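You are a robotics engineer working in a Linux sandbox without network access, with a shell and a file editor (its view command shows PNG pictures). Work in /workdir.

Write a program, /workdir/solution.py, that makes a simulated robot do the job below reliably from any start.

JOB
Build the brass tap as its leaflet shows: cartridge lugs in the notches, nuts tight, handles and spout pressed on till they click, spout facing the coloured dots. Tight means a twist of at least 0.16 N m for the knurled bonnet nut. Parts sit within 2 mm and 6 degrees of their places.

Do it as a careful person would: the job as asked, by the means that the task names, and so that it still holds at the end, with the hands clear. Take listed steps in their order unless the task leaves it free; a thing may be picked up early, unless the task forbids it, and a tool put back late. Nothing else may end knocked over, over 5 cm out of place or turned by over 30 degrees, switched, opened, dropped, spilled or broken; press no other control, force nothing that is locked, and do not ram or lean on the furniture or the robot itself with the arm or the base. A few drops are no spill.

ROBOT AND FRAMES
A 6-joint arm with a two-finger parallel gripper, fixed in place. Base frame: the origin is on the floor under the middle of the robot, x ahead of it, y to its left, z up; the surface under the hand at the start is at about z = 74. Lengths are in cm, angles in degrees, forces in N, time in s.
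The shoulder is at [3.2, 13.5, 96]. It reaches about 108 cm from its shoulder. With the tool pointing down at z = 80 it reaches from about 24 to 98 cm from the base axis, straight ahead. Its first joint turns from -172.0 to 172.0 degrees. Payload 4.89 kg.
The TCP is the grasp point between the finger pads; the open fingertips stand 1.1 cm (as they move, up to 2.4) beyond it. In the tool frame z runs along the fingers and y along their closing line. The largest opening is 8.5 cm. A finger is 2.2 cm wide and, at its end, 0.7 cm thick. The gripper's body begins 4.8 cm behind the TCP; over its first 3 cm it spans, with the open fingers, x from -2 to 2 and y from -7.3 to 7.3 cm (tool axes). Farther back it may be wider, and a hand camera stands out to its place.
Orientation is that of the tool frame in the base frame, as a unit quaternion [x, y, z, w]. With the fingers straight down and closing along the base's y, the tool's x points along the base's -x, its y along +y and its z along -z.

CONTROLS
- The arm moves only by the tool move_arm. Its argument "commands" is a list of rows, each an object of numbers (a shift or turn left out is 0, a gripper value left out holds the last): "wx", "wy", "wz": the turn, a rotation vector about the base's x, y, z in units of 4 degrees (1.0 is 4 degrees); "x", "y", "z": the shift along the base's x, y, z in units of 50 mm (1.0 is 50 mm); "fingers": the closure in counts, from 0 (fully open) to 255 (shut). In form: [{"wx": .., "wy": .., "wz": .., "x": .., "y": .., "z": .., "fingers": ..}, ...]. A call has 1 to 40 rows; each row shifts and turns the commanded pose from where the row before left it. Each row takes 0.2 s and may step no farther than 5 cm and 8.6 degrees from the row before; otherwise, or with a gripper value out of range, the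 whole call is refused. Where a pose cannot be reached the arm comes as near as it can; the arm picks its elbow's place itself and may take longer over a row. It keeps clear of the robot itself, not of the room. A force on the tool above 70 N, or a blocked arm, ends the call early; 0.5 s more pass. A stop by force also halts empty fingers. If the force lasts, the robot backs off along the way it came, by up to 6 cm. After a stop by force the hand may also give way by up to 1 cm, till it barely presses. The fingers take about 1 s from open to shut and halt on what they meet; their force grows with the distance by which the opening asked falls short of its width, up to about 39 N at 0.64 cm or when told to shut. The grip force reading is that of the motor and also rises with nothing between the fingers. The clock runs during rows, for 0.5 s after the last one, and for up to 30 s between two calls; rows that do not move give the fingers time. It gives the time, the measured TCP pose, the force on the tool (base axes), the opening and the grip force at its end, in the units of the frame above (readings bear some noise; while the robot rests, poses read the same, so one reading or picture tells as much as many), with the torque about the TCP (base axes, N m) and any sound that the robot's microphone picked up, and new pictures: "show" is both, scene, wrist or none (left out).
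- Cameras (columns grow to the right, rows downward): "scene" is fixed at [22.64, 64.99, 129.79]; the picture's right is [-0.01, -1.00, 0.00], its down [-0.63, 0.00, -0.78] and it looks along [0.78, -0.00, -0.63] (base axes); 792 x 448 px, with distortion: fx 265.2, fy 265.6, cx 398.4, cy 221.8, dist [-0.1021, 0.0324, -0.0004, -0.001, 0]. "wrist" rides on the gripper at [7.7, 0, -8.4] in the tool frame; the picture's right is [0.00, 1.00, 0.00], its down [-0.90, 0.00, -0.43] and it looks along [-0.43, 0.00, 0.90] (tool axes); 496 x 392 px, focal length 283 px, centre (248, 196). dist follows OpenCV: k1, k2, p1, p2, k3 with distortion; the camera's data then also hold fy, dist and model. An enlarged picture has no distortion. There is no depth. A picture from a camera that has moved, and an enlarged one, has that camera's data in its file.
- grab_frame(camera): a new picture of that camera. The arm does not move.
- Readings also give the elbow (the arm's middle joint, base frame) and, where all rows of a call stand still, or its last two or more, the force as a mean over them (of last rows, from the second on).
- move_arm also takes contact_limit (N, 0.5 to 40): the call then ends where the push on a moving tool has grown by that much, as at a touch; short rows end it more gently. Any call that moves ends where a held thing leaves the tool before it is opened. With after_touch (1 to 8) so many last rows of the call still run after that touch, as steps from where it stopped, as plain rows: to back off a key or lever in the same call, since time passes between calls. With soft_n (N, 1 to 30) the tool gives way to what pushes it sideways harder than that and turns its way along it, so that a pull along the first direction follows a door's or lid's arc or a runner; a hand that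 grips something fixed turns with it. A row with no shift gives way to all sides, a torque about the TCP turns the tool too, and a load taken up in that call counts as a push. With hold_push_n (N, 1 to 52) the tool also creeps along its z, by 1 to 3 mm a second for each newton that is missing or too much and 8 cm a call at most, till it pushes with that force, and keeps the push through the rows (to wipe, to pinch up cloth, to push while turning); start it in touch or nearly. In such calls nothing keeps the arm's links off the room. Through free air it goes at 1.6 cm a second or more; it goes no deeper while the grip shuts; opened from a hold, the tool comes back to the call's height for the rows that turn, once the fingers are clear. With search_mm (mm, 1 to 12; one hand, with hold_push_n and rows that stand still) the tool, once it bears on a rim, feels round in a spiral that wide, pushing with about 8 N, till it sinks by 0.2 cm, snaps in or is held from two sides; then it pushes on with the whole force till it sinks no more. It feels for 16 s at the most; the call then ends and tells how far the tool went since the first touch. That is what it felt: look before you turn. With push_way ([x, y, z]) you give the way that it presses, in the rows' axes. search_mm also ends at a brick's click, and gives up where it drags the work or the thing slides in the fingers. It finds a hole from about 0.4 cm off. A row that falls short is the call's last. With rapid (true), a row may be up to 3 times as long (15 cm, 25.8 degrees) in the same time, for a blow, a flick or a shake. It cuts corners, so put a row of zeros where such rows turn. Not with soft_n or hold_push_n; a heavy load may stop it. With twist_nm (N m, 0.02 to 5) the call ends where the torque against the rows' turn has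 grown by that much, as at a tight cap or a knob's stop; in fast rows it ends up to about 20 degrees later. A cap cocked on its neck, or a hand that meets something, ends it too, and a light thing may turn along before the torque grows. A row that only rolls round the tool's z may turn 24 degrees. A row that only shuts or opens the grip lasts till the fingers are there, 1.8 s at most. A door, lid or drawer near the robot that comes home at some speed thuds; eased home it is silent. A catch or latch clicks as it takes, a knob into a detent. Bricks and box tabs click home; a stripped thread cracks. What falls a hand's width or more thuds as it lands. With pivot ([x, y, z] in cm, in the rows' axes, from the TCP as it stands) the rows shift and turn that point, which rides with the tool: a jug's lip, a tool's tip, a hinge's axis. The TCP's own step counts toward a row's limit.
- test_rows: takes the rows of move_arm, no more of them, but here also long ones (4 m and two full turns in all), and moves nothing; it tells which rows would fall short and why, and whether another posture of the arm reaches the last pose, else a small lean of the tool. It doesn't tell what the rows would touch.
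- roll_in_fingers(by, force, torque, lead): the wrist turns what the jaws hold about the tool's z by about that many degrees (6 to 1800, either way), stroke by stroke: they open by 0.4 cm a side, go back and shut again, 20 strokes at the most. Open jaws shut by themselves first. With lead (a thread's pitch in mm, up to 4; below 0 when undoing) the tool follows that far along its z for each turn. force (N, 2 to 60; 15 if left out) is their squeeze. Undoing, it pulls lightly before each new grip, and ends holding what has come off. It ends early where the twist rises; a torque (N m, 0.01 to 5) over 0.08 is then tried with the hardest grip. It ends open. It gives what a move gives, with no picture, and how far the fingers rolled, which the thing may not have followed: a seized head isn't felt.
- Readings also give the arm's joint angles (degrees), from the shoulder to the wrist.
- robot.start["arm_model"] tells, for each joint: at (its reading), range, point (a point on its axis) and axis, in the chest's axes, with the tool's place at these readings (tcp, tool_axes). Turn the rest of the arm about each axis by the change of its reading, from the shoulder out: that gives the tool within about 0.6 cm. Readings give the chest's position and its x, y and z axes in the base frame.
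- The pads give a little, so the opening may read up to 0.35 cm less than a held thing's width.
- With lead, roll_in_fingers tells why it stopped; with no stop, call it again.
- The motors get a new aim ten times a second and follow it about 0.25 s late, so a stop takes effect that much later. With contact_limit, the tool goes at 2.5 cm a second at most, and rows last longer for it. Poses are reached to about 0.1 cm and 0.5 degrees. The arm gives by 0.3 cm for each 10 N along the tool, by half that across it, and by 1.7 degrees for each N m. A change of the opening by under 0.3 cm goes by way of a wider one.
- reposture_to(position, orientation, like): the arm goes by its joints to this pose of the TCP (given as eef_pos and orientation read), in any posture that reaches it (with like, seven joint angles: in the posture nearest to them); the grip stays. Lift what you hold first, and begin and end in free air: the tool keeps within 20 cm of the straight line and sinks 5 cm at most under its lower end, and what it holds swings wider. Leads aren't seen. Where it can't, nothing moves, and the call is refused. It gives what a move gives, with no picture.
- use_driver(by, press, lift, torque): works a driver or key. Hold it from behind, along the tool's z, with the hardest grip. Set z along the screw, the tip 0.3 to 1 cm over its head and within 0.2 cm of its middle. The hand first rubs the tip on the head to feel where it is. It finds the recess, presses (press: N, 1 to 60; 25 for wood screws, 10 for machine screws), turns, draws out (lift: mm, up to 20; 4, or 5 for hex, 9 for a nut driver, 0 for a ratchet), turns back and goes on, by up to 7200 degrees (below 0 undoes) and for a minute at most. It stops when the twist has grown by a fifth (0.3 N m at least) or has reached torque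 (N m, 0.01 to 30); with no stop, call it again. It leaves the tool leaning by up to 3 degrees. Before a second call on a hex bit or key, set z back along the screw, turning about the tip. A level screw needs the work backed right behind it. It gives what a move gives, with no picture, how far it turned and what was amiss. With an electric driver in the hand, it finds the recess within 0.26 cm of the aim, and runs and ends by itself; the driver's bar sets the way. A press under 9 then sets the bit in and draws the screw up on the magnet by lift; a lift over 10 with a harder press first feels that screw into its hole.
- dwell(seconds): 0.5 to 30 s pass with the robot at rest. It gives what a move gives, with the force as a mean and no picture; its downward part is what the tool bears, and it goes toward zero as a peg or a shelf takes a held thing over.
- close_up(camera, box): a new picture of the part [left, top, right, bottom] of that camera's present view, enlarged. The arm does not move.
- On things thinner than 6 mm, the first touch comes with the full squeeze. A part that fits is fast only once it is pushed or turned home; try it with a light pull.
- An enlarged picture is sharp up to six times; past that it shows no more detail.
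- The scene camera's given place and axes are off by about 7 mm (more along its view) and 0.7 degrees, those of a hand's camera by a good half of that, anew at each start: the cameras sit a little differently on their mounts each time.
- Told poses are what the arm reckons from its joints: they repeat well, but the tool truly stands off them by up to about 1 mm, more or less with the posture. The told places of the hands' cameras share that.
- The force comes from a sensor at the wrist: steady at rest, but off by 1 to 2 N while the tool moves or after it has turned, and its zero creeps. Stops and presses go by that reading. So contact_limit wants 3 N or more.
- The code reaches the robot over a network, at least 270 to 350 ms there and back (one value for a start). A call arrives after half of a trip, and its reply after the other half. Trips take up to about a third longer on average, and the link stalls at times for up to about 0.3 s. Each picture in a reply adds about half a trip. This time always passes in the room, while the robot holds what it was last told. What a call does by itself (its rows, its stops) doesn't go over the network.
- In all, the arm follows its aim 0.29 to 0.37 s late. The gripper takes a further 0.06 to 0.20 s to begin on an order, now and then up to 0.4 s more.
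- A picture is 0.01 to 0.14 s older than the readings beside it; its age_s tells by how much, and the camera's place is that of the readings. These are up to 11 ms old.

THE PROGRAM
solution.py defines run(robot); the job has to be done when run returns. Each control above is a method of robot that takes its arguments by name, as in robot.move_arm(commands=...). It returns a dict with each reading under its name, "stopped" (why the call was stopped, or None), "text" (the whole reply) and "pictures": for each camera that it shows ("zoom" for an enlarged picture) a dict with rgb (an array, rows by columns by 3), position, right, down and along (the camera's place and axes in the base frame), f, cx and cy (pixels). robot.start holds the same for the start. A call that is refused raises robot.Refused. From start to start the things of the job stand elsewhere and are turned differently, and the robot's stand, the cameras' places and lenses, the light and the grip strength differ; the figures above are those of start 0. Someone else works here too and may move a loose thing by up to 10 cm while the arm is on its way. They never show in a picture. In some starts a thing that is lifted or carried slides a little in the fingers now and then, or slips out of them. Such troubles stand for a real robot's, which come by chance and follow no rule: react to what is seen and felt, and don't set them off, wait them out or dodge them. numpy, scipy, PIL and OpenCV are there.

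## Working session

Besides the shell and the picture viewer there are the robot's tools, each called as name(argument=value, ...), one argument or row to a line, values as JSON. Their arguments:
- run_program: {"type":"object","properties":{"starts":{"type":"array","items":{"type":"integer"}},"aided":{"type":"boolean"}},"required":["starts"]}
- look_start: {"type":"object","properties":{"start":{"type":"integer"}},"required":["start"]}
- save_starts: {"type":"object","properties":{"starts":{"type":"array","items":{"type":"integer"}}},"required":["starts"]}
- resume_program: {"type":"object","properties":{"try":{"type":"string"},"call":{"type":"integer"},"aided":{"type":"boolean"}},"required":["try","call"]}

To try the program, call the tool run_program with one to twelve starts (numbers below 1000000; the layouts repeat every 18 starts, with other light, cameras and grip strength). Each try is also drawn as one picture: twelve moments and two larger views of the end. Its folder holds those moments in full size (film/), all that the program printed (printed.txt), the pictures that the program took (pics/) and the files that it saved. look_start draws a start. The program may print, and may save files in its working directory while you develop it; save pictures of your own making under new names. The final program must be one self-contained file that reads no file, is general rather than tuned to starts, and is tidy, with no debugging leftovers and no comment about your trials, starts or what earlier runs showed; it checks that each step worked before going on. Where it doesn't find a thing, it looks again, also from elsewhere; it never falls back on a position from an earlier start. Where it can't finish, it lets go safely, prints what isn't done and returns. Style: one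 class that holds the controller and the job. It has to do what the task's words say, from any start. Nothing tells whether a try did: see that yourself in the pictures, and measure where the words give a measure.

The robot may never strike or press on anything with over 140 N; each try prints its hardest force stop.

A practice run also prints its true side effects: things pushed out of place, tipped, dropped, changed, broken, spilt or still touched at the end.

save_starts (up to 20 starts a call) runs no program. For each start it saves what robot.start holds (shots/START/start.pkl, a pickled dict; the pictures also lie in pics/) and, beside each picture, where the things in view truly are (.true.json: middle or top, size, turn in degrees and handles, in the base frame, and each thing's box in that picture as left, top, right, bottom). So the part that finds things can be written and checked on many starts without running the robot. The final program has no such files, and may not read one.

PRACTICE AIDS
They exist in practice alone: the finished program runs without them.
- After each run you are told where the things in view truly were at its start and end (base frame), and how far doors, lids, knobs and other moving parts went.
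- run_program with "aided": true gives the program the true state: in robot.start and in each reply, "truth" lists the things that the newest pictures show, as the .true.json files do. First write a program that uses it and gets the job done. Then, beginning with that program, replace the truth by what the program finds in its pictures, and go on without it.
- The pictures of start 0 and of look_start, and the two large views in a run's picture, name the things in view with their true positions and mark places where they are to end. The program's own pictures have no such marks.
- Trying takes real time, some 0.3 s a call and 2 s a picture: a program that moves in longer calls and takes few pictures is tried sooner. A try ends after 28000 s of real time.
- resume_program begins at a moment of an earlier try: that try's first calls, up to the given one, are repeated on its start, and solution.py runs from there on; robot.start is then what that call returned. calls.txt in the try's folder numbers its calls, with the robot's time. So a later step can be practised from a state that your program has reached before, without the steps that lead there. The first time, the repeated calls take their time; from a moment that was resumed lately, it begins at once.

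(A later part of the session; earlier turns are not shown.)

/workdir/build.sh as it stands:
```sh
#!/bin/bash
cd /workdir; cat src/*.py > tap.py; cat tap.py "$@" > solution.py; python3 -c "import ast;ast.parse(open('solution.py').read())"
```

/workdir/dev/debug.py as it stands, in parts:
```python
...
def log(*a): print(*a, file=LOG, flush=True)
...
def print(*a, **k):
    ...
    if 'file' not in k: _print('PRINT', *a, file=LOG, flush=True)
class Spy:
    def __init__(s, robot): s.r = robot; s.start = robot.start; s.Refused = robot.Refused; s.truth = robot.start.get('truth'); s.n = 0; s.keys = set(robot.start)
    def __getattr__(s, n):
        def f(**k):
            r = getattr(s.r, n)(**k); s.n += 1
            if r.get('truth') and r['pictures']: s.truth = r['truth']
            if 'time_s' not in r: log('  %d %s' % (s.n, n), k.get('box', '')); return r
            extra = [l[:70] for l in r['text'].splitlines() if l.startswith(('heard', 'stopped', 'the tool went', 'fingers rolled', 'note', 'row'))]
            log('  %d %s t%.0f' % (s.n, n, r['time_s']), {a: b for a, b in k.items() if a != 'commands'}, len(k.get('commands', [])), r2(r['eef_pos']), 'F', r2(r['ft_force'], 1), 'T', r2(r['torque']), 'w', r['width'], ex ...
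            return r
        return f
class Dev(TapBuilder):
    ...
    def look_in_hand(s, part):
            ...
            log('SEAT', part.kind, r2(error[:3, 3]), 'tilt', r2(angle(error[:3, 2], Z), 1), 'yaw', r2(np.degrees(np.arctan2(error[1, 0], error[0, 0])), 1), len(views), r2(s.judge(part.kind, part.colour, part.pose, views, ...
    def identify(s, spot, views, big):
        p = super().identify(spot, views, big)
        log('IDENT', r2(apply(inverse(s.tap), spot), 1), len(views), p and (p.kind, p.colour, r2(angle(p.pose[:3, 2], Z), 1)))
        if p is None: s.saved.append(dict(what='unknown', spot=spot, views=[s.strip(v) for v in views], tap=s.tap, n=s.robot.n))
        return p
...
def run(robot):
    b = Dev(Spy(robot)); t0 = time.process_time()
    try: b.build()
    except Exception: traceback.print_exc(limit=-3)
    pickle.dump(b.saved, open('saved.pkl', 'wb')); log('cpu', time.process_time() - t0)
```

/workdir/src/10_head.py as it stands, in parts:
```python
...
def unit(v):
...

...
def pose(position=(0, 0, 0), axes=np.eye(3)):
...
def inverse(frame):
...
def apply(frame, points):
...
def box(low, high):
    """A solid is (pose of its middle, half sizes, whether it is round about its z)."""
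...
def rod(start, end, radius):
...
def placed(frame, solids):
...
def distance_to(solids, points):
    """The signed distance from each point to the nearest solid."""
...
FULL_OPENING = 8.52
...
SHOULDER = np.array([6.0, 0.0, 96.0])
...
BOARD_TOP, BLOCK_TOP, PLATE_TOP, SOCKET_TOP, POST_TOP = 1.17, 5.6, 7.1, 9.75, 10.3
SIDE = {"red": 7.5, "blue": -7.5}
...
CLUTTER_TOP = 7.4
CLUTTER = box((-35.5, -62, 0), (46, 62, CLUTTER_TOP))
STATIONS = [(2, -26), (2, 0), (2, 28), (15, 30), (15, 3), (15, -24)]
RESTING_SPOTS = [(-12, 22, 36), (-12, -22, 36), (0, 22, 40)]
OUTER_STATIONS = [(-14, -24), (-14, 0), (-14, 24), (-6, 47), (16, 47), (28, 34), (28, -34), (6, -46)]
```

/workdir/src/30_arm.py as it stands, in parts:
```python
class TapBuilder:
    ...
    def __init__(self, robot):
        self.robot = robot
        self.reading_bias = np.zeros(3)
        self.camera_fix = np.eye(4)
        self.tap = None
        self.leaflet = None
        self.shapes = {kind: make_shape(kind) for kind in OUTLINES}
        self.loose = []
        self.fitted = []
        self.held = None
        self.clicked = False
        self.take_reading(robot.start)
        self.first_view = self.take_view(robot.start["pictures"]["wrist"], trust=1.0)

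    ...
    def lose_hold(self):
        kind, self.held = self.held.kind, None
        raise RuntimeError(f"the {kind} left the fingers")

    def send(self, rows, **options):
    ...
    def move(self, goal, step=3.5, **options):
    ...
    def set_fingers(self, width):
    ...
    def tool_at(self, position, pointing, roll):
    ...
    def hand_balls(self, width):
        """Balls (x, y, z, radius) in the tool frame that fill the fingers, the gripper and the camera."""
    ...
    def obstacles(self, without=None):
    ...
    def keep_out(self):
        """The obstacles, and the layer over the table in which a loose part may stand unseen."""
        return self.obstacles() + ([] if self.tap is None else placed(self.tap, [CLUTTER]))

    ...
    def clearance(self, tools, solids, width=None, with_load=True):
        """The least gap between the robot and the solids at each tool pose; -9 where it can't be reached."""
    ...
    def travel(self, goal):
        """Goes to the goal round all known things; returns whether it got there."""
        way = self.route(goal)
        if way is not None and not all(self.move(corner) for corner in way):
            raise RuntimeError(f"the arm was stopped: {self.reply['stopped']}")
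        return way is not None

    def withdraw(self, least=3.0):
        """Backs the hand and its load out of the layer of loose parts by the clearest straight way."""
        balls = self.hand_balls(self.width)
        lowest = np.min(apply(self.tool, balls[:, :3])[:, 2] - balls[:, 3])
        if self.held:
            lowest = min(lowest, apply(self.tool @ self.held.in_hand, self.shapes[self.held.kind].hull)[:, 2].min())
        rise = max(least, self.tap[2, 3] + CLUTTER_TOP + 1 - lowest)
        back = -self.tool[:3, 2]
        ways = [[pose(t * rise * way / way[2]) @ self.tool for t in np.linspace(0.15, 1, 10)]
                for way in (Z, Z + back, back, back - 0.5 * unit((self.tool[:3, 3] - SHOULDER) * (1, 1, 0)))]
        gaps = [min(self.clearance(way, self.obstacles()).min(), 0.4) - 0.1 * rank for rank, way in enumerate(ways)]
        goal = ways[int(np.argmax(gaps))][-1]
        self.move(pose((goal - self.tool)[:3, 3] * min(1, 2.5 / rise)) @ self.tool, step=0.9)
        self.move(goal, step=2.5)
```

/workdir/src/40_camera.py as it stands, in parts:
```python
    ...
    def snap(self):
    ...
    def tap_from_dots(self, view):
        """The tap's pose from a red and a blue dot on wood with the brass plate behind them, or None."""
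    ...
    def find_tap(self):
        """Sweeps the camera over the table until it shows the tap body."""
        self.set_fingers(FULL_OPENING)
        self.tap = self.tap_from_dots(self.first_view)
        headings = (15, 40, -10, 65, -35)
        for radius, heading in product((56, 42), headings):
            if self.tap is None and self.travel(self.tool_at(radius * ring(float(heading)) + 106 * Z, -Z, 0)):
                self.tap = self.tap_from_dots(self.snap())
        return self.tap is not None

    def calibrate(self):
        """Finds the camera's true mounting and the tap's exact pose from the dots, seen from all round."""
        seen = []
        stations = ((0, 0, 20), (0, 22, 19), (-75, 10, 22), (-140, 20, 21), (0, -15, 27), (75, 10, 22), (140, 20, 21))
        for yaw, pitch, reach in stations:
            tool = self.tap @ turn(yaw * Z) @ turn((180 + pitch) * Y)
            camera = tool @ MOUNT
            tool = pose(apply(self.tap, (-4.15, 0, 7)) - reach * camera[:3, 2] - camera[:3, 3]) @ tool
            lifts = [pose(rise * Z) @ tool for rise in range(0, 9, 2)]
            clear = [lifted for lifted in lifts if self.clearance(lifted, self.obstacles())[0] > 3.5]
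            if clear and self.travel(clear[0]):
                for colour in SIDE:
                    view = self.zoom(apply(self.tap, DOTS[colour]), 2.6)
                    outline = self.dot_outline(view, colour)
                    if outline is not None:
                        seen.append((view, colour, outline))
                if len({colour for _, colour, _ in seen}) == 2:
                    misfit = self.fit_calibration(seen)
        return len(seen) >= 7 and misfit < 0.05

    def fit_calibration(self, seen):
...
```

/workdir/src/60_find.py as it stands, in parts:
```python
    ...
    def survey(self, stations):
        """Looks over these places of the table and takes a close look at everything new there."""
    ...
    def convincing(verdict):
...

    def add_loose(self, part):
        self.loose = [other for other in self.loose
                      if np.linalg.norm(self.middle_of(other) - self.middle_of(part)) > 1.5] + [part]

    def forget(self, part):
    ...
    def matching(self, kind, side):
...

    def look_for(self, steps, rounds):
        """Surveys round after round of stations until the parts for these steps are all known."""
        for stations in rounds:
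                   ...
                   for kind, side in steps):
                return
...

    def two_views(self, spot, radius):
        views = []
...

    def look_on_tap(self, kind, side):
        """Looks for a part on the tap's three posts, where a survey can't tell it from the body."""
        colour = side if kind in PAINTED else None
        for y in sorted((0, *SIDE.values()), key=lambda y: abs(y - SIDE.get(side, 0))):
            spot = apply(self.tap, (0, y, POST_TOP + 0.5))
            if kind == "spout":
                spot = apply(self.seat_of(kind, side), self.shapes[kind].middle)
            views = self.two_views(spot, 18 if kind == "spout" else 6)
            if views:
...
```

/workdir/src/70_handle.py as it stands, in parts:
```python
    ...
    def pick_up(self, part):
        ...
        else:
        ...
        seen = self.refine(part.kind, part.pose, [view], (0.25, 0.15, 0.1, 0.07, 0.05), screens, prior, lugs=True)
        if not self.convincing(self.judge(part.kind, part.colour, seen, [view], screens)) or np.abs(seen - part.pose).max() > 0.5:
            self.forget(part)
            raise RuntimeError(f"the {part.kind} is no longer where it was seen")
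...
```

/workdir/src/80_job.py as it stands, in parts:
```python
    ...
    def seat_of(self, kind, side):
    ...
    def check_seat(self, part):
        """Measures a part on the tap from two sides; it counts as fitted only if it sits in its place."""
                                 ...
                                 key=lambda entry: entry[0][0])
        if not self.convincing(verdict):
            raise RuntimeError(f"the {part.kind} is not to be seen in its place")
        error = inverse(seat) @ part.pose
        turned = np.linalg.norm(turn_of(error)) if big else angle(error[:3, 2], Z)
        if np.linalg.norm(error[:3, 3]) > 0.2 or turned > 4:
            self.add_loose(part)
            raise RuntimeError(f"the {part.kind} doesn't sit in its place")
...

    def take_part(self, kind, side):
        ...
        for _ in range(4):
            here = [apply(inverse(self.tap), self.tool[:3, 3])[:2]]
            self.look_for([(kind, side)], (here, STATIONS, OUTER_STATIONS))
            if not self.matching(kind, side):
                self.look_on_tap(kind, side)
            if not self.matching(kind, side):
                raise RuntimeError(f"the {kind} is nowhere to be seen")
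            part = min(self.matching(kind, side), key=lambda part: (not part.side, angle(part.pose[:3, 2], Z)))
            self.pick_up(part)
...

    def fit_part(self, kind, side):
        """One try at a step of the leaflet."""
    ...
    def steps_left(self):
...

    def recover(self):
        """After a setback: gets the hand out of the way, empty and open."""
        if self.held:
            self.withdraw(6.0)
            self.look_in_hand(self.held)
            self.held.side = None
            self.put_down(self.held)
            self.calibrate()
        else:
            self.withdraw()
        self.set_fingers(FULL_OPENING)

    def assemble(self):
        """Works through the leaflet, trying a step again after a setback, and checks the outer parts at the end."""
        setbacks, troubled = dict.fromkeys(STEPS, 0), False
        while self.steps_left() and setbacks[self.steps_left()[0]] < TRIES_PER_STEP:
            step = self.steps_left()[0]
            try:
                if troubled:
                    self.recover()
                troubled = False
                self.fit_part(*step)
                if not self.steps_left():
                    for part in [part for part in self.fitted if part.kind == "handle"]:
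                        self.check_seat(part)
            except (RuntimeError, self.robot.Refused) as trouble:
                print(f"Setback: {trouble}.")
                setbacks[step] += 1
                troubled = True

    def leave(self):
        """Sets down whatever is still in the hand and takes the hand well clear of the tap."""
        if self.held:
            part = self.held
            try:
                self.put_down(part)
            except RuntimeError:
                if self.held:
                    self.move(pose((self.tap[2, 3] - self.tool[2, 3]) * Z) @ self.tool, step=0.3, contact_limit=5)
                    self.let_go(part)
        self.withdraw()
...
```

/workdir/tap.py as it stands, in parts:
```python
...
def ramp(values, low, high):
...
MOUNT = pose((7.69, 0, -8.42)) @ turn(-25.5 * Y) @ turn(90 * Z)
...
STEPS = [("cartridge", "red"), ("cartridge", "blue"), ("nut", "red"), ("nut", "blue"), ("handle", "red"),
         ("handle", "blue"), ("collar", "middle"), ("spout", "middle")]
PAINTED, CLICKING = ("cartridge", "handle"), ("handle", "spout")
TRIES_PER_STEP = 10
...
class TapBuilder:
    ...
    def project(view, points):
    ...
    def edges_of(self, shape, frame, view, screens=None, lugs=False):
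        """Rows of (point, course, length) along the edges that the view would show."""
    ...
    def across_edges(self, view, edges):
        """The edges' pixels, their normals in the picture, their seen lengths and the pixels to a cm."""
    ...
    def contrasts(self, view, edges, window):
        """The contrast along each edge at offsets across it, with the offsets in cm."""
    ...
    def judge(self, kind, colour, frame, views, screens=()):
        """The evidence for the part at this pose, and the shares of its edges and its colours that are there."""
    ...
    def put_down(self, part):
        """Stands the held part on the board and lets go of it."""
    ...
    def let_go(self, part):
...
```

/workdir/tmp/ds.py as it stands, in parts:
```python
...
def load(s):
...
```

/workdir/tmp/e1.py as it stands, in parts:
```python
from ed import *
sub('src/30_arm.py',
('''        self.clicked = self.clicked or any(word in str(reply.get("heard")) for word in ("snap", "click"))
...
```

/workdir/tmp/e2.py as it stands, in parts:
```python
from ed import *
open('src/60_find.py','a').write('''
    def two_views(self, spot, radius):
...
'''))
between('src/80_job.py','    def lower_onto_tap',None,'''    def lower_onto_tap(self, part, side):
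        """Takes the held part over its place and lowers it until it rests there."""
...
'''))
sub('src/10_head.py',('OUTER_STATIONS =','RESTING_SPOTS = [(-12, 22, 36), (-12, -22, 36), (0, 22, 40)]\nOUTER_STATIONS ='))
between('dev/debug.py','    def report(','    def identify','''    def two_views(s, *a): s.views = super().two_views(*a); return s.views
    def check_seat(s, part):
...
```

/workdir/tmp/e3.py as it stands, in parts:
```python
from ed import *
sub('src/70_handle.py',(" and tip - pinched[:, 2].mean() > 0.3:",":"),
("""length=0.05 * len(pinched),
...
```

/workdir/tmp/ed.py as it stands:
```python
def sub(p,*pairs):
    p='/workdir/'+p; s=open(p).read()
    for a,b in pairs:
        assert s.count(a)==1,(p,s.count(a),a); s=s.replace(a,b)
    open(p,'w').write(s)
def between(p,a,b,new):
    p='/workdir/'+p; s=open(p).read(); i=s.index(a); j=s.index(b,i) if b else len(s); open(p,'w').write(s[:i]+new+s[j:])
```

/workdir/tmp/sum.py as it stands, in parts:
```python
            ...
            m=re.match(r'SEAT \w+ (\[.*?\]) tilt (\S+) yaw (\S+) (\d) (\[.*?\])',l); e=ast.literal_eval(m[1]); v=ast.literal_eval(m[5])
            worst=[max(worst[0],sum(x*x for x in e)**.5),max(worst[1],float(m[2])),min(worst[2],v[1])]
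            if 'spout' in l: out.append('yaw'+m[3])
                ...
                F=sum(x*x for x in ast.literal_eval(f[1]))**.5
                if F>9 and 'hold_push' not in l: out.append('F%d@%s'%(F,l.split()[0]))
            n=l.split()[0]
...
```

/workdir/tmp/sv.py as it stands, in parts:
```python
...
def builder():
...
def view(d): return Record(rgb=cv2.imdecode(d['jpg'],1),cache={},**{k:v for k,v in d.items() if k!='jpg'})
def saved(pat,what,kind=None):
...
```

```bash
cd /workdir && cat > tmp/e4.py <<'E'
from ed import *
sub('src/30_arm.py',
('''        self.held = None
        self.clicked = False
''','''        self.unseen = {}
        self.held = None
        self.clicked = False
        self.knocks = 0
'''),
('''        kind, self.held = self.held.kind, None
        raise RuntimeError(f"the {kind} left the fingers")
''','''        part, self.held = self.held, None
        part.pose = self.tool @ part.in_hand
        self.lose_track(part)
        raise RuntimeError(f"the {part.kind} left the fingers")

    def lose_track(self, part):
        """Keeps the arm out of the room that a part may stick up into until it has been found again."""
        self.forget(part)
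        if part.kind == "spout":
            self.unseen["spout"] = ROOM_FOR_SPOUT
        elif distance_to(placed(self.tap, ROOM_ON_POSTS), part.pose[:3, 3]) < 4:
            self.unseen[part.kind] = ROOM_ON_POSTS
'''),
('''        return self.obstacles() + ([] if self.tap is None else placed(self.tap, [CLUTTER]))''',
 '''        return self.obstacles() + ([] if self.tap is None else placed(self.tap, sum(self.unseen.values(), [CLUTTER])))'''),
('''        """The obstacles, and the layer over the table in which a loose part may stand unseen."""''','''        """The obstacles, and the room in which a loose part may stand unseen."""'''),
('''            raise RuntimeError(f"the arm was stopped: {self.reply['stopped']}")
''','''            self.knocks += 1
            raise RuntimeError("the arm met something on its way")
'''))
between('src/30_arm.py','    def withdraw',None,'''    def withdraw(self, least=3.0):
        """Backs the hand and its load out of the layer of loose parts by the clearest straight way."""
        balls, solids, back = self.hand_balls(self.width), self.obstacles(), -self.tool[:3, 2]
        lowest = np.min(apply(self.tool, balls[:, :3])[:, 2] - balls[:, 3])
        ways = [Z, Z + back, back, back - 0.5 * unit((self.tool[:3, 3] - SHOULDER) * (1, 1, 0))]
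        if self.held:
            skin = apply(self.tool @ self.held.in_hand, self.shapes[self.held.kind].hull)
            lowest = min(lowest, skin[:, 2].min())
            if distance_to(placed(self.tap, ROOM_ON_POSTS), skin).min() < 0:
                ways = [Z]
        rise = max(least, self.tap[2, 3] + CLUTTER_TOP + 1 - lowest)
        choices = []
        for (rank, way), extra in product(enumerate(ways), (0, 3, 6)):
            shift = (rise + extra) * way / way[2]
            poses = [pose(t * shift) @ self.tool for t in np.linspace(0.9 / (rise + extra), 1, 14)]
            room = self.clearance(poses[-1], solids, self.width if self.held else FULL_OPENING)[0]
            choices.append((min(self.clearance(poses, solids).min(), 0.4) + 0.15 * min(room, 2) - 0.1 * rank
                            - 0.01 * extra, shift))
        shift = max(choices, key=lambda choice: choice[0])[1]
        goal = pose(shift) @ self.tool
        if not (self.move(pose(shift * 2.5 / shift[2]) @ self.tool, step=0.9) and self.move(goal, step=2.5)):
            self.knocks += 1
            raise RuntimeError("the arm met something as it backed off")
''')
sub('src/10_head.py',('STATIONS = [(2, -26)','''ROOM_ON_POSTS = [rod((0, y, PLATE_TOP), (0, y, 14.5), 2.0) for y in (0, *SIDE.values())]
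ROOM_FOR_SPOUT = [box((-35.5, -62, 0), (46, 62, 20)), rod((0, 0, 0), (0, 0, 30), 12)]
STATIONS = [(2, -26)'''))
sub('src/40_camera.py',
('''        seen = []
        stations''','''        seen, misfit, before = [], 1.0, (self.camera_fix, self.tap)
        stations'''),
('self.clearance(lifted, self.obstacles())[0] > 3.5','self.clearance(lifted, self.keep_out())[0] > 3.5'),
('''        return len(seen) >= 7 and misfit < 0.05
''','''        if len(seen) < 7 or misfit > 0.05:
            self.camera_fix, self.tap = before
            return False
        for part in self.fitted:
            part.pose = self.tap @ inverse(before[1]) @ part.pose
        return True
'''))
sub('src/60_find.py',
('''    def add_loose(self, part):
''','''    def add_loose(self, part):
        self.unseen.pop(part.kind, None)
'''))
between('src/60_find.py','    def look_for','    def two_views','''    def missing(self):
        """The steps left for which no loose part is known."""
        steps = self.steps_left()
        return [(kind, side) for kind, side in steps
                if len(self.matching(kind, side)) < (1 if kind in PAINTED else sum(kind == other for other, _ in steps))]

    def look_for_parts(self, *rounds):
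        """Looks in more and more places until all the parts that are still needed are known."""
        for kind, side in self.missing():
            if kind in self.unseen and (kind, side) in self.missing():
                self.look_on_tap(kind, side)
        for stations in rounds + (STATIONS, OUTER_STATIONS, STATIONS):
            if self.missing():
                self.survey(stations)
        for kind, side in self.missing()[:1]:
            self.look_on_tap(kind, side)

''')
sub('src/60_find.py',
('''        for y in sorted((0, *SIDE.values()), key=lambda y: abs(y - SIDE.get(side, 0))):
            spot = apply(self.tap, (0, y, POST_TOP + 0.5))
            if kind == "spout":
                spot = apply(self.seat_of(kind, side), self.shapes[kind].middle)
''','''        spots = [(0, y, POST_TOP + 0.5) for y in sorted((0, *SIDE.values()), key=lambda y: abs(y - SIDE.get(side, 0)))]
        for spot in apply(self.tap, [(-4, 0, 24)] if kind == "spout" else spots):
'''))
sub('src/80_job.py',
('''        if not self.convincing(verdict):
            raise RuntimeError(f"the {part.kind} is not to be seen in its place")
        error = inverse(seat) @ part.pose
''','''        if not self.convincing(verdict):
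            self.lose_track(part)
            raise RuntimeError(f"the {part.kind} is not to be seen in its place")
        error = inverse(seat) @ part.pose
        error[2, 3] = max(error[2, 3], 0)
'''),
('''            here = [apply(inverse(self.tap), self.tool[:3, 3])[:2]]
            self.look_for([(kind, side)], (here, STATIONS, OUTER_STATIONS))
            if not self.matching(kind, side):
                self.look_on_tap(kind, side)
            if not self.matching(kind, side):
                raise RuntimeError(f"the {kind} is nowhere to be seen")
''','''            self.look_for_parts([apply(inverse(self.tap), self.tool[:3, 3])[:2]])
            if not self.matching(kind, side):
                raise LookupError(f"the {kind} is nowhere to be seen")
'''))
between('src/80_job.py','    def recover',None,'''    def recover(self):
        """After a setback: gets the hand out of the way, empty and open, and finds the tap anew if it is in doubt."""
        part = self.held
        self.withdraw(6.0 if part else 3.0)
        if part:
            part.side = None
            self.look_in_hand(part)
            self.put_down(part)
        self.set_fingers(FULL_OPENING)
        if (part or self.knocks) and not self.calibrate() and self.knocks:
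            raise LookupError("the tap body is no longer where it was")

    def assemble(self):
        """Works through the leaflet, trying a step again after a setback, and checks the handles once more at the end."""
        setbacks, troubled = dict.fromkeys(STEPS, 0), False
        while self.steps_left() and setbacks[self.steps_left()[0]] < TRIES_PER_STEP and self.knocks < 2:
            step = self.steps_left()[0]
            try:
                if troubled:
                    self.recover()
                troubled = False
                self.fit_part(*step)
                if not self.steps_left():
                    for part in [part for part in self.fitted if part.kind == "handle"]:
                        self.check_seat(part)
            except (RuntimeError, self.robot.Refused) as trouble:
                print(f"Setback: {trouble}.")
                setbacks[step] += 1
                troubled = True

    def leave(self):
        """Sets down whatever is still in the hand and takes the hand well clear of the tap."""
        part = self.held
        try:
            self.withdraw()
            if part:
                self.put_down(part)
        finally:
            if self.held:
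                self.move(pose((self.tap[2, 3] - self.tool[2, 3]) * Z) @ self.tool, step=0.3, contact_limit=5)
                self.let_go(part)
        self.set_fingers(FULL_OPENING)
        any(self.travel(self.tool_at(apply(self.tap, spot), -Z, 0)) for spot in RESTING_SPOTS)

    def start_up(self):
        if not any(self.find_tap() and self.calibrate() for _ in range(3)):
            raise LookupError("the tap body is nowhere to be seen")
        self.look_for_parts(STATIONS)

    def build(self):
        for stage in (self.start_up, self.assemble, self.leave):
            try:
                stage()
            except (RuntimeError, LookupError, self.robot.Refused) as trouble:
                print(f"Stopped: {trouble}.")
                if self.tap is None:
                    break
        left = [f"{side} {kind}" for kind, side in self.steps_left()]
        print("Not done: " + ", ".join(left) if left else "The tap is built.")
''')
sub('src/40_camera.py',('''        self.tap = self.tap_from_dots(self.first_view)
''','''        self.tap = self.tap_from_dots(self.snap())
'''))
sub('src/80_job.py',('''        if not any(self.find_tap() and self.calibrate() for _ in range(3)):
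''','''        if not any(self.find_tap() and self.calibrate() for _ in range(3)):
            self.tap = None
'''))
sub('dev/debug.py',("class Spy:","LIMIT = 800\nclass Spy:"),("            r = getattr(s.r, n)(**k); s.n += 1\n","            assert s.n < LIMIT, 'too many calls'\n            r = getattr(s.r, n)(**k); s.n += 1\n"))
sub('tmp/sum.py',("if F>9 and","if F>18 and"),("sum(x*x for x in e)**.5","(e[0]**2+e[1]**2+max(e[2],0)**2)**.5"))
E
python3 tmp/e4.py && ./build.sh dev/debug.py; python3 - <<'E'
import cv2,glob,numpy as np
r=[cv2.imread(f) for f in sorted(glob.glob('runs/022_start2/v*hand_collar*'))[:2]+sorted(glob.glob('runs/022_start4/v*hand_cartridge*'))[2:4]]
r2=[cv2.imread(f) for f in sorted(glob.glob('runs/022_start8/v*hand_handle*'))[:2]+sorted(glob.glob('runs/022_start13/v*hand_cartridge*'))[:1]+sorted(glob.glob('runs/022_start2/v*hand_nut*'))[:1]]
cv2.imwrite('tmp/m.png',cv2.resize(np.vstack([np.hstack(r),np.hstack(r2)]),None,fx=.7,fy=.7,interpolation=cv2.INTER_AREA))
E
```

```text
(no output)
```

View /workdir/tmp/m.png

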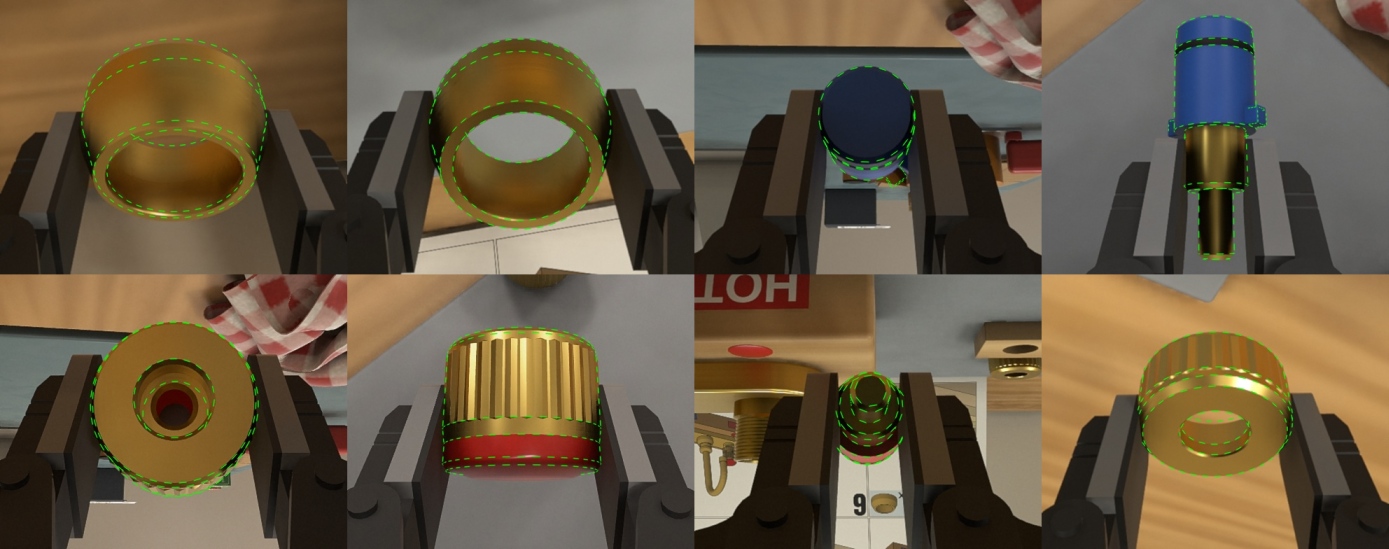

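```bash
cd /workdir && export OMP_NUM_THREADS=1 OPENBLAS_NUM_THREADS=1; cat > tmp/c1.py <<'E'
from sv import *
b=builder(); rng=np.random.default_rng(0); R={}
def shares(kind,F,v,scr):
    e=b.edges_of(b.shapes[kind],F,v,list(scr)); L=b.across_edges(v,e)[2]; c=b.contrasts(v,e,0.03)[0].max(1)
    t=v.cache['tones']; g=np.linalg.norm(t[4:]-t[:-4],axis=-1); n=np.median(g)
    return [L@ramp(c,lo,hi)/L.sum() for lo,hi in ((.04,.2),(.03,.12),(2*n,2*n+.08),(1.5*n,5*n+.02))]+[n]
T=[];W=[]
for run,e in saved('runs/02[12]*','hand'):
    if e['kind']=='spout': continue
    v=view(e['view']); F=v.tool@e['after']; T.append(shares(e['kind'],F,v,[]))
    W.append(shares(e['kind'],pose(v.tool[:3,:3]@(unit(rng.normal(size=3))*.6))@F,v,[]))
for n,A in (('true',T),('wrong',W)): print(n,len(A)); print(np.percentile(A,[0,2,10,50,90,98,100],axis=0).T.round(3))
E
python3 tmp/c1.py
```

```text
true 123
[[0.29  0.776 0.806 0.872 0.966 0.975 0.988]
 [0.386 0.838 0.874 0.938 0.987 0.993 1.   ]
 [0.373 0.815 0.843 0.914 0.988 0.992 1.   ]
 [0.394 0.808 0.836 0.916 0.988 0.994 1.   ]
 [0.01  0.011 0.015 0.022 0.032 0.039 0.041]]
wrong 123
[[0.101 0.134 0.186 0.297 0.436 0.52  0.592]
 [0.167 0.208 0.25  0.4   0.552 0.642 0.716]
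 [0.139 0.168 0.229 0.348 0.532 0.622 0.658]
 [0.133 0.176 0.242 0.366 0.558 0.648 0.698]
 [0.01  0.011 0.015 0.022 0.032 0.039 0.041]]
```

```bash
cd /workdir && cat > tmp/e5.py <<'E'
from ed import *
sub('src/70_handle.py',('''        if not self.convincing(self.judge(part.kind, part.colour, seen, [view], screens)) or np.abs(seen - part.pose).max() > 0.5:
''','''        verdict = self.judge(part.kind, part.colour, seen, [view], screens)
        if not (self.convincing(verdict) or verdict[2] > 0.8) or np.abs(seen - part.pose).max() > 0.5:
'''))
sub('dev/debug.py',("    def identify(s, spot","""    states = {}
    def take_part(s, kind, side):
        s.states[s.robot.n] = pickle.dumps({k: getattr(s, k) for k in 'reading_bias camera_fix tap leaflet loose fitted unseen'.split()}); log('STATE', s.robot.n)
        return super().take_part(kind, side)
    def identify(s, spot"""),
("pickle.dump(b.saved, open('saved.pkl', 'wb'));","pickle.dump(b.saved, open('saved.pkl', 'wb')); pickle.dump(b.states, open('states.pkl', 'wb'));"))
E
python3 tmp/e5.py && ./build.sh dev/debug.py
```

```text
(no output)
```

run_program(
  starts=[0,5,7,11,12],
  aided=true,
)

```text
start 0: the program ran to its end; ended at 1001 s after 424 calls; force stops 0; side effects: none; picture: runs/023_start0/film.png
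truly, at the start (base frame, cm): red valve cartridge middle [49.0, 54.8, 78.0], turned -127.0 degrees; blue valve cartridge middle [51.1, 71.1, 76.8], turned -45.0 degrees; spout collar middle [59.7, 13.2, 75.8], turned -143.0 degrees; knurled bonnet nut middle [65.4, 40.5, 76.0], turned 85.0 degrees; red tap handle middle [34.1, 44.8, 76.7], turned -133.0 degrees; knurled bonnet nut middle [46.7, 59.7, 76.0], turned 119.0 degrees; blue tap handle middle [54.7, 50.5, 76.7], turned -112.0 degrees; brass spout middle [77.2, 12.9, 77.3], turned 144.0 degrees; tap body middle [56.9, 30.7, 79.7], turned -45.0 degrees; grey parts board middle [61.1, 34.9, 75.2], turned -45.0 degrees; tap leaflet middle [81.9, 53.5, 87.3], turned -41.0 degrees
truly, at the end (base frame, cm): spout collar middle [56.9, 30.8, 82.1], turned -166.0 degrees; knurled bonnet nut middle [62.2, 25.4, 83.4], turned -150.0 degrees; red tap handle middle [51.6, 36.0, 86.0], turned -152.0 degrees; knurled bonnet nut middle [51.6, 36.0, 83.4], turned 89.0 degrees; blue tap handle middle [62.2, 25.4, 86.0], turned -128.0 degrees; brass spout middle [77.2, 12.9, 77.3], turned 142.0 degrees; tap body middle [56.9, 30.7, 79.7], turned -45.0 degrees
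Setback: the nut left the fingers.
Setback: the arm met something as it backed off.
Setback: the collar is not to be seen in its place.
Stopped: the collar is nowhere to be seen.
Not done: middle collar, middle spout

start 5: the program ran to its end; ended at 782 s after 310 calls; force stops 0; side effects: none; picture: runs/023_start5/film.png
truly, at the start (base frame, cm): red valve cartridge middle [86.1, 38.8, 76.8], turned -97.0 degrees; blue valve cartridge middle [81.7, 13.4, 78.0], turned -143.0 degrees; spout collar middle [77.7, -6.4, 76.2], turned -69.0 degrees; knurled bonnet nut middle [57.0, 34.9, 76.0], turned 100.0 degrees; red tap handle middle [63.3, 33.9, 76.7], turned -27.0 degrees; knurled bonnet nut middle [76.3, 19.3, 76.0], turned -112.0 degrees; blue tap handle middle [79.6, 42.4, 76.7], turned 33.0 degrees; brass spout middle [63.7, -15.4, 77.3], turned 100.0 degrees
truly, at the end (base frame, cm): spout collar middle [61.9, 11.5, 82.1], turned -102.0 degrees; knurled bonnet nut middle [61.9, 4.0, 83.4], turned 70.0 degrees; red tap handle middle [61.9, 19.0, 86.0], turned -30.0 degrees; knurled bonnet nut middle [61.9, 19.0, 83.4], turned -110.0 degrees; blue tap handle middle [61.9, 4.1, 86.0], turned -1.0 degrees; brass spout middle [57.1, 11.3, 92.3], turned -88.0 degrees; tap body middle [61.9, 11.5, 79.7], turned -90.0 degrees
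Setback: the spout is not to be seen in its place.
The tap is built.

start 7: the program ran to its end; ended at 730 s after 295 calls; force stops 0; side effects: none; picture: runs/023_start7/film.png
truly, at the start (base frame, cm): red valve cartridge middle [48.4, 44.9, 78.0], turned 62.0 degrees; blue valve cartridge middle [46.3, 30.7, 76.8], turned -40.0 degrees; spout collar middle [71.4, 22.9, 76.2], turned 42.0 degrees; knurled bonnet nut middle [47.1, 37.0, 75.6], turned -125.0 degrees; red tap handle middle [62.4, 33.5, 76.7], turned -22.0 degrees; knurled bonnet nut middle [57.0, 50.2, 76.0], turned 175.0 degrees; blue tap handle middle [70.5, 16.6, 76.7], turned -94.0 degrees; brass spout middle [58.7, -10.5, 77.3], turned 99.0 degrees
truly, at the end (base frame, cm): spout collar middle [56.9, 16.5, 82.1], turned 80.0 degrees; knurled bonnet nut middle [56.9, 9.0, 83.4], turned -162.0 degrees; red tap handle middle [56.9, 24.0, 86.0], turned -55.0 degrees; knurled bonnet nut middle [56.9, 24.0, 83.4], turned 162.0 degrees; blue tap handle middle [56.9, 9.0, 86.0], turned -142.0 degrees; brass spout middle [52.2, 16.5, 92.3], turned -90.0 degrees; tap body middle [56.9, 16.5, 79.7], turned -90.0 degrees
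Setback: the nut is no longer where it was seen.
The tap is built.

start 11: the program ran to its end; ended at 838 s after 336 calls; force stops 0; side effects: none; picture: runs/023_start11/film.png
truly, at the start (base frame, cm): red valve cartridge middle [85.8, 25.6, 78.0], turned -163.0 degrees; blue valve cartridge middle [86.6, 31.1, 78.0], turned -142.0 degrees; spout collar middle [88.1, 5.6, 76.2], turned -158.0 degrees; knurled bonnet nut middle [75.2, 41.6, 76.0], turned -39.0 degrees; red tap handle middle [90.9, 56.9, 76.7], turned 27.0 degrees; knurled bonnet nut middle [84.0, 43.8, 76.0], turned 50.0 degrees; blue tap handle middle [63.1, 51.8, 76.7], turned 29.0 degrees; brass spout middle [73.7, -5.4, 77.3], turned 100.0 degrees; tap body middle [71.9, 21.5, 79.7], turned -90.0 degrees; grey parts board middle [77.9, 21.5, 75.2], turned -90.0 degrees
truly, at the end (base frame, cm): spout collar middle [71.9, 21.5, 82.1], turned -104.0 degrees; knurled bonnet nut middle [71.9, 14.0, 83.4], turned -77.0 degrees; red tap handle middle [71.9, 29.1, 86.0], turned 13.0 degrees; knurled bonnet nut middle [71.9, 29.0, 83.4], turned 83.0 degrees; blue tap handle middle [71.9, 14.0, 86.0], turned -4.0 degrees; brass spout middle [67.2, 21.7, 92.3], turned -92.0 degrees; tap body middle [71.9, 21.5, 79.7], turned -90.0 degrees
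Setback: the spout is not to be seen in its place.
The tap is built.

start 12: the program ran to its end; ended at 813 s after 325 calls; force stops 0; side effects: none; picture: runs/023_start12/film.png
truly, at the start (base frame, cm): red valve cartridge middle [67.1, 41.5, 78.0], turned 72.0 degrees; blue valve cartridge middle [82.5, 33.0, 78.0], turned -147.0 degrees; spout collar middle [77.7, 10.8, 76.2], turned -87.0 degrees; knurled bonnet nut middle [54.4, 30.6, 76.0], turned 151.0 degrees; red tap handle middle [74.9, 17.5, 76.7], turned -32.0 degrees; knurled bonnet nut middle [74.7, 39.4, 76.0], turned 30.0 degrees; blue tap handle middle [84.7, 38.8, 76.1], turned 94.0 degrees; brass spout middle [63.7, -20.5, 77.3], turned 100.0 degrees; tap body middle [61.9, 6.5, 79.7], turned -90.0 degrees
truly, at the end (base frame, cm): spout collar middle [61.9, 6.6, 82.1], turned -132.0 degrees; knurled bonnet nut middle [61.9, -1.0, 83.4], turned 109.0 degrees; red tap handle middle [61.9, 14.0, 86.0], turned -49.0 degrees; knurled bonnet nut middle [61.9, 14.0, 83.4], turned 24.0 degrees; blue tap handle middle [61.9, -1.0, 86.0], turned 53.0 degrees; brass spout middle [57.2, 6.2, 92.3], turned -86.0 degrees; tap body middle [61.9, 6.5, 79.7], turned -90.0 degrees
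Setback: the fingers did not close on the handle as planned.
The tap is built.
```

```bash
cd /workdir && python3 tmp/sum.py 023
```

```text
023_start0 424 calls; seat worst 0.08 cm 0.9 deg edge 0.62: sur |cartr s |cartb |nutr s |nutb <the nut left the fingers.> <the arm met something as it backed off.> |nutb sur put put |handr |handb |collm <the collar is not to be seen in its place.> |collm loo sur sur sur sur loo <Stopped: the collar is nowhere to be seen.> <Not done: middle collar, middle spout>
023_start11 336 calls; seat worst 0.20 cm 0.7 deg edge 0.00: sur |cartr |cartb s |nutr |nutb s |handr put |handb s |collm s |spoum s yaw-0.3 <the spout is not to be seen in its place.> |spoum loo POP@301 s yaw-2.5 <The tap is built.>
023_start12 325 calls; seat worst 0.11 cm 1.2 deg edge 0.74: sur |cartr |cartb s |nutr |nutb |handr <the fingers did not close on the handle as planned.> |handr sur |handb put |collm |spoum s yaw3.2 <The tap is built.>
023_start5 310 calls; seat worst 0.11 cm 1.7 deg edge 0.00: sur |cartr |cartb |nutr |nutb s |handr |handb |collm |spoum yaw0.3 <the spout is not to be seen in its place.> |spoum loo POP@275 s yaw2.4 <The tap is built.>
023_start7 295 calls; seat worst 0.11 cm 0.6 deg edge 0.74: sur |cartr |cartb s |nutr |nutb <the nut is no longer where it was seen.> |nutb sur |handr |handb |collm |spoum yaw-0.0 <The tap is built.>
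```

```bash
cd /workdir; grep -B7 -A8 "PRINT Setback: the nut left" runs/023_start0/log.txt | cut -c1-175; grep -h "^SEAT collar" runs/02[23]*/log.txt | cut -c1-100; grep -B7 -A3 -m1 "PRINT Setback: the spout is not" runs/023_start5/log.txt | cut -c1-130; grep -E "^(HAND|SEAT) spout" runs/023_start12/log.txt runs/023_start7/log.txt| cut -c1-190; grep -A14 -m1 "^LOWER_ONTO_TAP spout" runs/023_start12/log.txt | cut -c1-210 | tail -9
```

```text
  146 close_up [157, 132, 332, 270]
  147 move_arm t391 {} 1 [65.48, 40.5, 84.0] F [-0.7, 0.3, -0.1] T [-0.04, -0.11, -0.02] w 5.64 
  148 move_arm t392 {} 1 [65.4, 40.54, 82.33] F [-0.1, 0.1, 0.3] T [-0.02, -0.02, -0.04] w 5.64 
  149 move_arm t396 {'contact_limit': 6} 11 [65.4, 40.53, 77.65] F [0.4, -0.1, 0.5] T [0.01, 0.06, 0.0] w 5.64 
  150 move_arm t398 {} 1 [65.4, 40.53, 77.67] F [0.3, -0.3, 0.4] T [0.07, 0.04, 0.0] w 3.52 
  151 move_arm t399 {} 3 [65.42, 40.52, 80.12] F [-0.2, -0.2, -0.9] T [0.04, -0.05, -0.01] w 3.52 
  152 move_arm t401 {} 2 [65.37, 40.53, 85.01] F [-0.1, -0.3, -0.1] T [0.05, -0.01, -0.02] w 1.96 
PRINT Setback: the nut left the fingers.
RECOVER
  153 move_arm t402 {} 3 [65.36, 40.53, 85.0] F [0.1, -0.6, 0.1] T [0.08, 0.02, -0.01] w 0.0 ['stopped in row 1: the held thing left the tool; the commanded pose is ']
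PRINT Setback: the arm met something as it backed off.
RECOVER
  154 move_arm t404 {} 3 [65.35, 40.54, 87.45] F [-0.2, -1.0, -0.2] T [0.16, -0.05, -0.01] w 0.0 
  155 move_arm t405 {} 1 [65.35, 40.51, 88.01] F [0.4, -0.2, -0.3] T [0.02, 0.05, -0.02] w 0.0 
  156 move_arm t407 {} 1 [65.35, 40.52, 88.0] F [0.2, -0.6, -0.5] T [0.07, 0.04, -0.02] w 8.52 
CALIBRATE
SEAT collar [-0.03, -0.03, 0.07] tilt 0.7 yaw 134.9 2 [36.14, 0.7, 0.97] (127.0, 0, 81.1)
SEAT collar [-0.05, 0.0, -0.09] tilt 0.6 yaw -135.1 2 [39.72, 0.77, 0.95] (81.0, 0, 81.1)
SEAT collar [-0.01, -0.04, -0.07] tilt 0.2 yaw -149.4 2 [35.99, 0.7, 0.96] (141.0, 0, 81.1)
SEAT collar [-0.04, 0.02, -0.02] tilt 0.7 yaw 105.1 2 [38.51, 0.75, 0.95] (125.0, 0, 81.1)
SEAT collar [0.06, 0.05, -0.12] tilt 0.3 yaw -90.0 2 [35.28, 0.68, 0.97] (-169.0, 0, 81.1)
SEAT collar [0.0, 0.06, -0.02] tilt 0.2 yaw -165.0 2 [36.71, 0.72, 0.96] (-61.0, 0, 81.1)
SEAT collar [-0.03, 0.02, 0.06] tilt 0.2 yaw -179.8 2 [30.81, 0.62, 0.98] (-166.0, 0, 81.1)
SEAT collar [-0.08, -0.01, -0.11] tilt 0.3 yaw -89.8 2 [39.26, 0.75, 0.98] (-104.0, 0, 81.1)
SEAT collar [-0.03, 0.05, -0.05] tilt 0.6 yaw -44.9 2 [38.58, 0.74, 0.96] (-132.0, 0, 81.1)
SEAT collar [-0.04, 0.01, -0.04] tilt 0.7 yaw -105.0 2 [40.83, 0.78, 0.95] (-102.0, 0, 81.1)
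SEAT collar [-0.03, 0.02, -0.11] tilt 0.6 yaw -105.1 2 [38.16, 0.74, 0.97] (80.0, 0, 81.1)
LET_GO spout
  256 move_arm t677 {} 1 [61.9, 12.55, 93.1] F [-0.1, -0.4, 0.3] T [0.08, 0.0, 0.0] w 3.52 
  257 move_arm t679 {} 4 [61.89, 13.62, 95.5] F [0.3, 0.0, -0.2] T [-0.04, 0.04, -0.03] w 3.52 
  258 move_arm t681 {} 2 [61.88, 15.0, 99.18] F [0.3, -0.4, -0.1] T [0.0, 0.04, -0.05] w 3.52 
CHECK_SEAT spout
  259 move_arm t683 {} 1 [61.89, 14.99, 99.17] F [0.4, 0.0, 0.0] T [0.0, 0.05, -0.06] w 8.51 
SEAT spout [0.0, -0.11, -0.21] tilt 0.4 yaw 0.3 0 [0.0, 0.0, 0.0] (-90.0, 1, 86.9)
PRINT Setback: the spout is not to be seen in its place.
RECOVER
  260 move_arm t688 {} 3 [61.91, 14.98, 101.66] F [-0.4, -0.6, -0.7] T [-0.02, -0.04, 0.03] w 8.51 
  261 move_arm t689 {} 1 [61.87, 14.99, 102.19] F [0.3, -0.3, -0.1] T [0.02, 0.03, -0.03] w 8.51 
runs/023_start12/log.txt:HAND spout True [36.13, 0.93, 0.89] shift [0.02, -0.03, -0.01] turn [0.0, 0.0, -0.3] vs truth ([-0.12, -5.5, -0.18], 90, 41.0, 0.4)
runs/023_start12/log.txt:HAND spout True [32.47, 0.82, 0.91] shift [0.23, 0.01, -0.21] turn [0.0, 1.5, -0.0] vs truth ([-0.1, 0.19, 5.63], 1, -86.0, 0.1)
runs/023_start12/log.txt:SEAT spout [-0.08, -0.08, -0.35] tilt 0.1 yaw 3.2 2 [135.38, 0.83, 0.72] (-86.0, 0, 81.5)
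runs/023_start7/log.txt:HAND spout True [34.68, 0.94, 0.8] shift [0.07, -0.06, -0.08] turn [0.0, 0.5, -0.4] vs truth ([-0.2, -5.76, -0.02], 90, -70.0, -0.1)
runs/023_start7/log.txt:HAND spout True [33.3, 0.86, 0.89] shift [0.01, 0.04, -0.05] turn [-0.0, 0.3, 0.3] vs truth ([-0.31, -0.14, 5.62], 1, -91.0, -0.7)
runs/023_start7/log.txt:SEAT spout [0.02, 0.01, -0.29] tilt 0.3 yaw -0.0 2 [149.55, 0.88, 0.69] (-90.0, 0, 81.5)
  297 move_arm t762 {'contact_limit': 5} 28 [61.9, 7.49, 95.68] F [-0.3, 0.2, -2.7] T [-0.02, -0.11, 0.03] w 1.88 ['stopped in row 10: the force on the tool changed by as much as was ask']
  298 move_arm t766 {'hold_push_n': 11, 'search_mm': 4, 'push_way': [0, 0, -1]} 10 [61.93, 7.43, 93.08] F [0.4, -0.1, 0.5] T [-0.02, 0.02, 0.14] w 1.88 ['the tool went since the first touch: [0.06, -0.04, -0.08
LEVEL 7.38 off [-0.04, -0.06]
LET_GO spout
  299 move_arm t767 {} 1 [61.93, 7.43, 93.07] F [-0.1, 0.4, 0.2] T [-0.02, 0.0, 0.01] w 3.53 
  300 move_arm t769 {} 4 [61.88, 8.51, 95.53] F [0.0, -0.1, -0.7] T [-0.06, 0.0, -0.01] w 3.53 
  301 move_arm t771 {} 2 [61.98, 9.95, 99.09] F [0.0, 0.1, -1.0] T [-0.13, 0.01, -0.02] w 3.53 
CHECK_SEAT spout
  302 move_arm t773 {} 1 [61.96, 10.04, 99.14] F [-0.2, -0.2, -0.5] T [-0.04, -0.02, 0.01] w 8.51 
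```

```bash
cd /workdir && export OMP_NUM_THREADS=1 OPENBLAS_NUM_THREADS=1; cat > tmp/s2.py <<'E'
from sv import *
b=builder()
L=Record(camera=MOUNT,f=283,centre=np.array([247.5,195.5]))
for run,e in saved('runs/023_start[1]*','hand','spout'):
    H=e['after']; print(run,'cam in part',apply(inverse(H),MOUNT[:3,3]).round(1),'f',[b.project(L,apply(H@pose(-up*Z),[(-10,0,11.4),(-9,0,11.4),(-9,0,13),(0,0,0)]))[0].round().astype(int).tolist() for up in (0,2,3.2)])
E
python3 tmp/s2.py | head -3; python3 - <<'E'
import json,glob
print([json.load(open(f)).get('f') for f in sorted(glob.glob('shots/*/pics/*wrist.json'))])
E
grep -h "^HAND spout" runs/02[123]*/log.txt | awk '{k=$0; sub(/.*vs truth/,"",k); print k}' | grep -v ", 90, \|, 89, " | sed 's/.*\], //' | tr '\n' ' '
```

```text
023_start11 cam in part [ 0.1 12.3 12.3] f [[[11, 276], [35, 276], [25, 317], [246, 62]], [[23, 230], [46, 229], [37, 266], [246, 35]], [[30, 204], [52, 204], [44, 238], [246, 20]]]
023_start11 cam in part [ 0.1 12.4 12.2] f [[[11, 276], [35, 276], [25, 317], [246, 62]], [[23, 230], [46, 229], [37, 266], [246, 35]], [[30, 204], [52, 204], [44, 238], [246, 19]]]
023_start11 cam in part [  0.  -12.4  12. ] f [[[484, 276], [460, 276], [470, 317], [248, 62]], [[472, 230], [449, 230], [458, 267], [248, 35]], [[465, 204], [443, 204], [452, 239], [248, 19]]]
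[283.1, 283.1, 283.1, 283.1, 283.1, 283.1, 283.1, 283.1, 283.1, 283.1, 283.1, 283.1, 283.1, 283.1, 283.1, 283.1, 283.1, 283.1]
0, -91.0, -0.0) 0, -89.0, 0.4) 0, -90.0, 0.5) 0, -90.0, 3.3) 1, -93.0, 0.1) 0, -93.0, -0.4) 0, -92.0, 0.2) 0, -92.0, 0.0) 0, -92.0, -0.0) 0, -92.0, 0.0) 0, -92.0, 0.1) 0, -92.0, 0.2) 0, -92.0, 0.2) 0, -92.0, 0.1) 0, -91.0, 0.6) 0, -92.0, 0.4) 0, -92.0, 0.5) 0, -92.0, 0.0) 0, -92.0, 0.5) 0, -92.0, -0.5) 0, -92.0, 0.0) 0, -90.0, -0.7) 0, -90.0, -2.0) 1, -88.0, -0.5) 0, -88.0, 3.6) 1, -92.0, -0.8) 0, -92.0, -0.0) 1, -92.0, -0.6) 0, -92.0, 0.4) 1, -93.0, -0.6) 0, -92.0, -5.1) 1, -88.0, -0.4) 0, -88.0, 4.3) 0, -92.0, -0.4) 0, -92.0, -0.2) 1, -93.0, -0.5) 0, -93.0, -0.8) 1, -92.0, -0.4) 1, -92.0, -0.4) 1, -92.0, -0.5) 1, -88.0, -0.1) 0, -88.0, 3.4) 0, -92.0, 0.3) 0, -92.0, -3.3) 0, -89.0, 0.2) 0, -89.0, 3.1) 0, -92.0, 0.0) 0, -92.0, -3.2) 0, -89.0, -0.1) 0, -90.0, 0.1) 6, -91.0, -3.3) 1, -88.0, -0.3) 0, -90.0, -0.4) 93, 34.0, -37.2) 1, -90.0, -0.2) 0, -91.0, -0.7) 92, 81.0, 9.7) 1, -91.0, -0.5) 0, -91.0, -0.6) 92, 79.0, 10.1) 1, -91.0, -0.5) 0, -91.0, -0.8) 92, 75.0, 9.8) 1, -91.0, -0.2) 1, -91.0, -0.5) 92, 83.0, 9.5) 0, -91.0, -0.3) 0, -90.0, 0.1) 0, -90.0, 2.4) 1, -92.0, 0.2) 1, -89.0, 0.1) 0, -89.0, 3.5) 1, -93.0, -0.2) 1, -86.0, 0.1) 1, -90.0, -0.1) 0, -90.0, -1.7) 0, -88.0, -0.2) 1, -91.0, -0.7) 
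```

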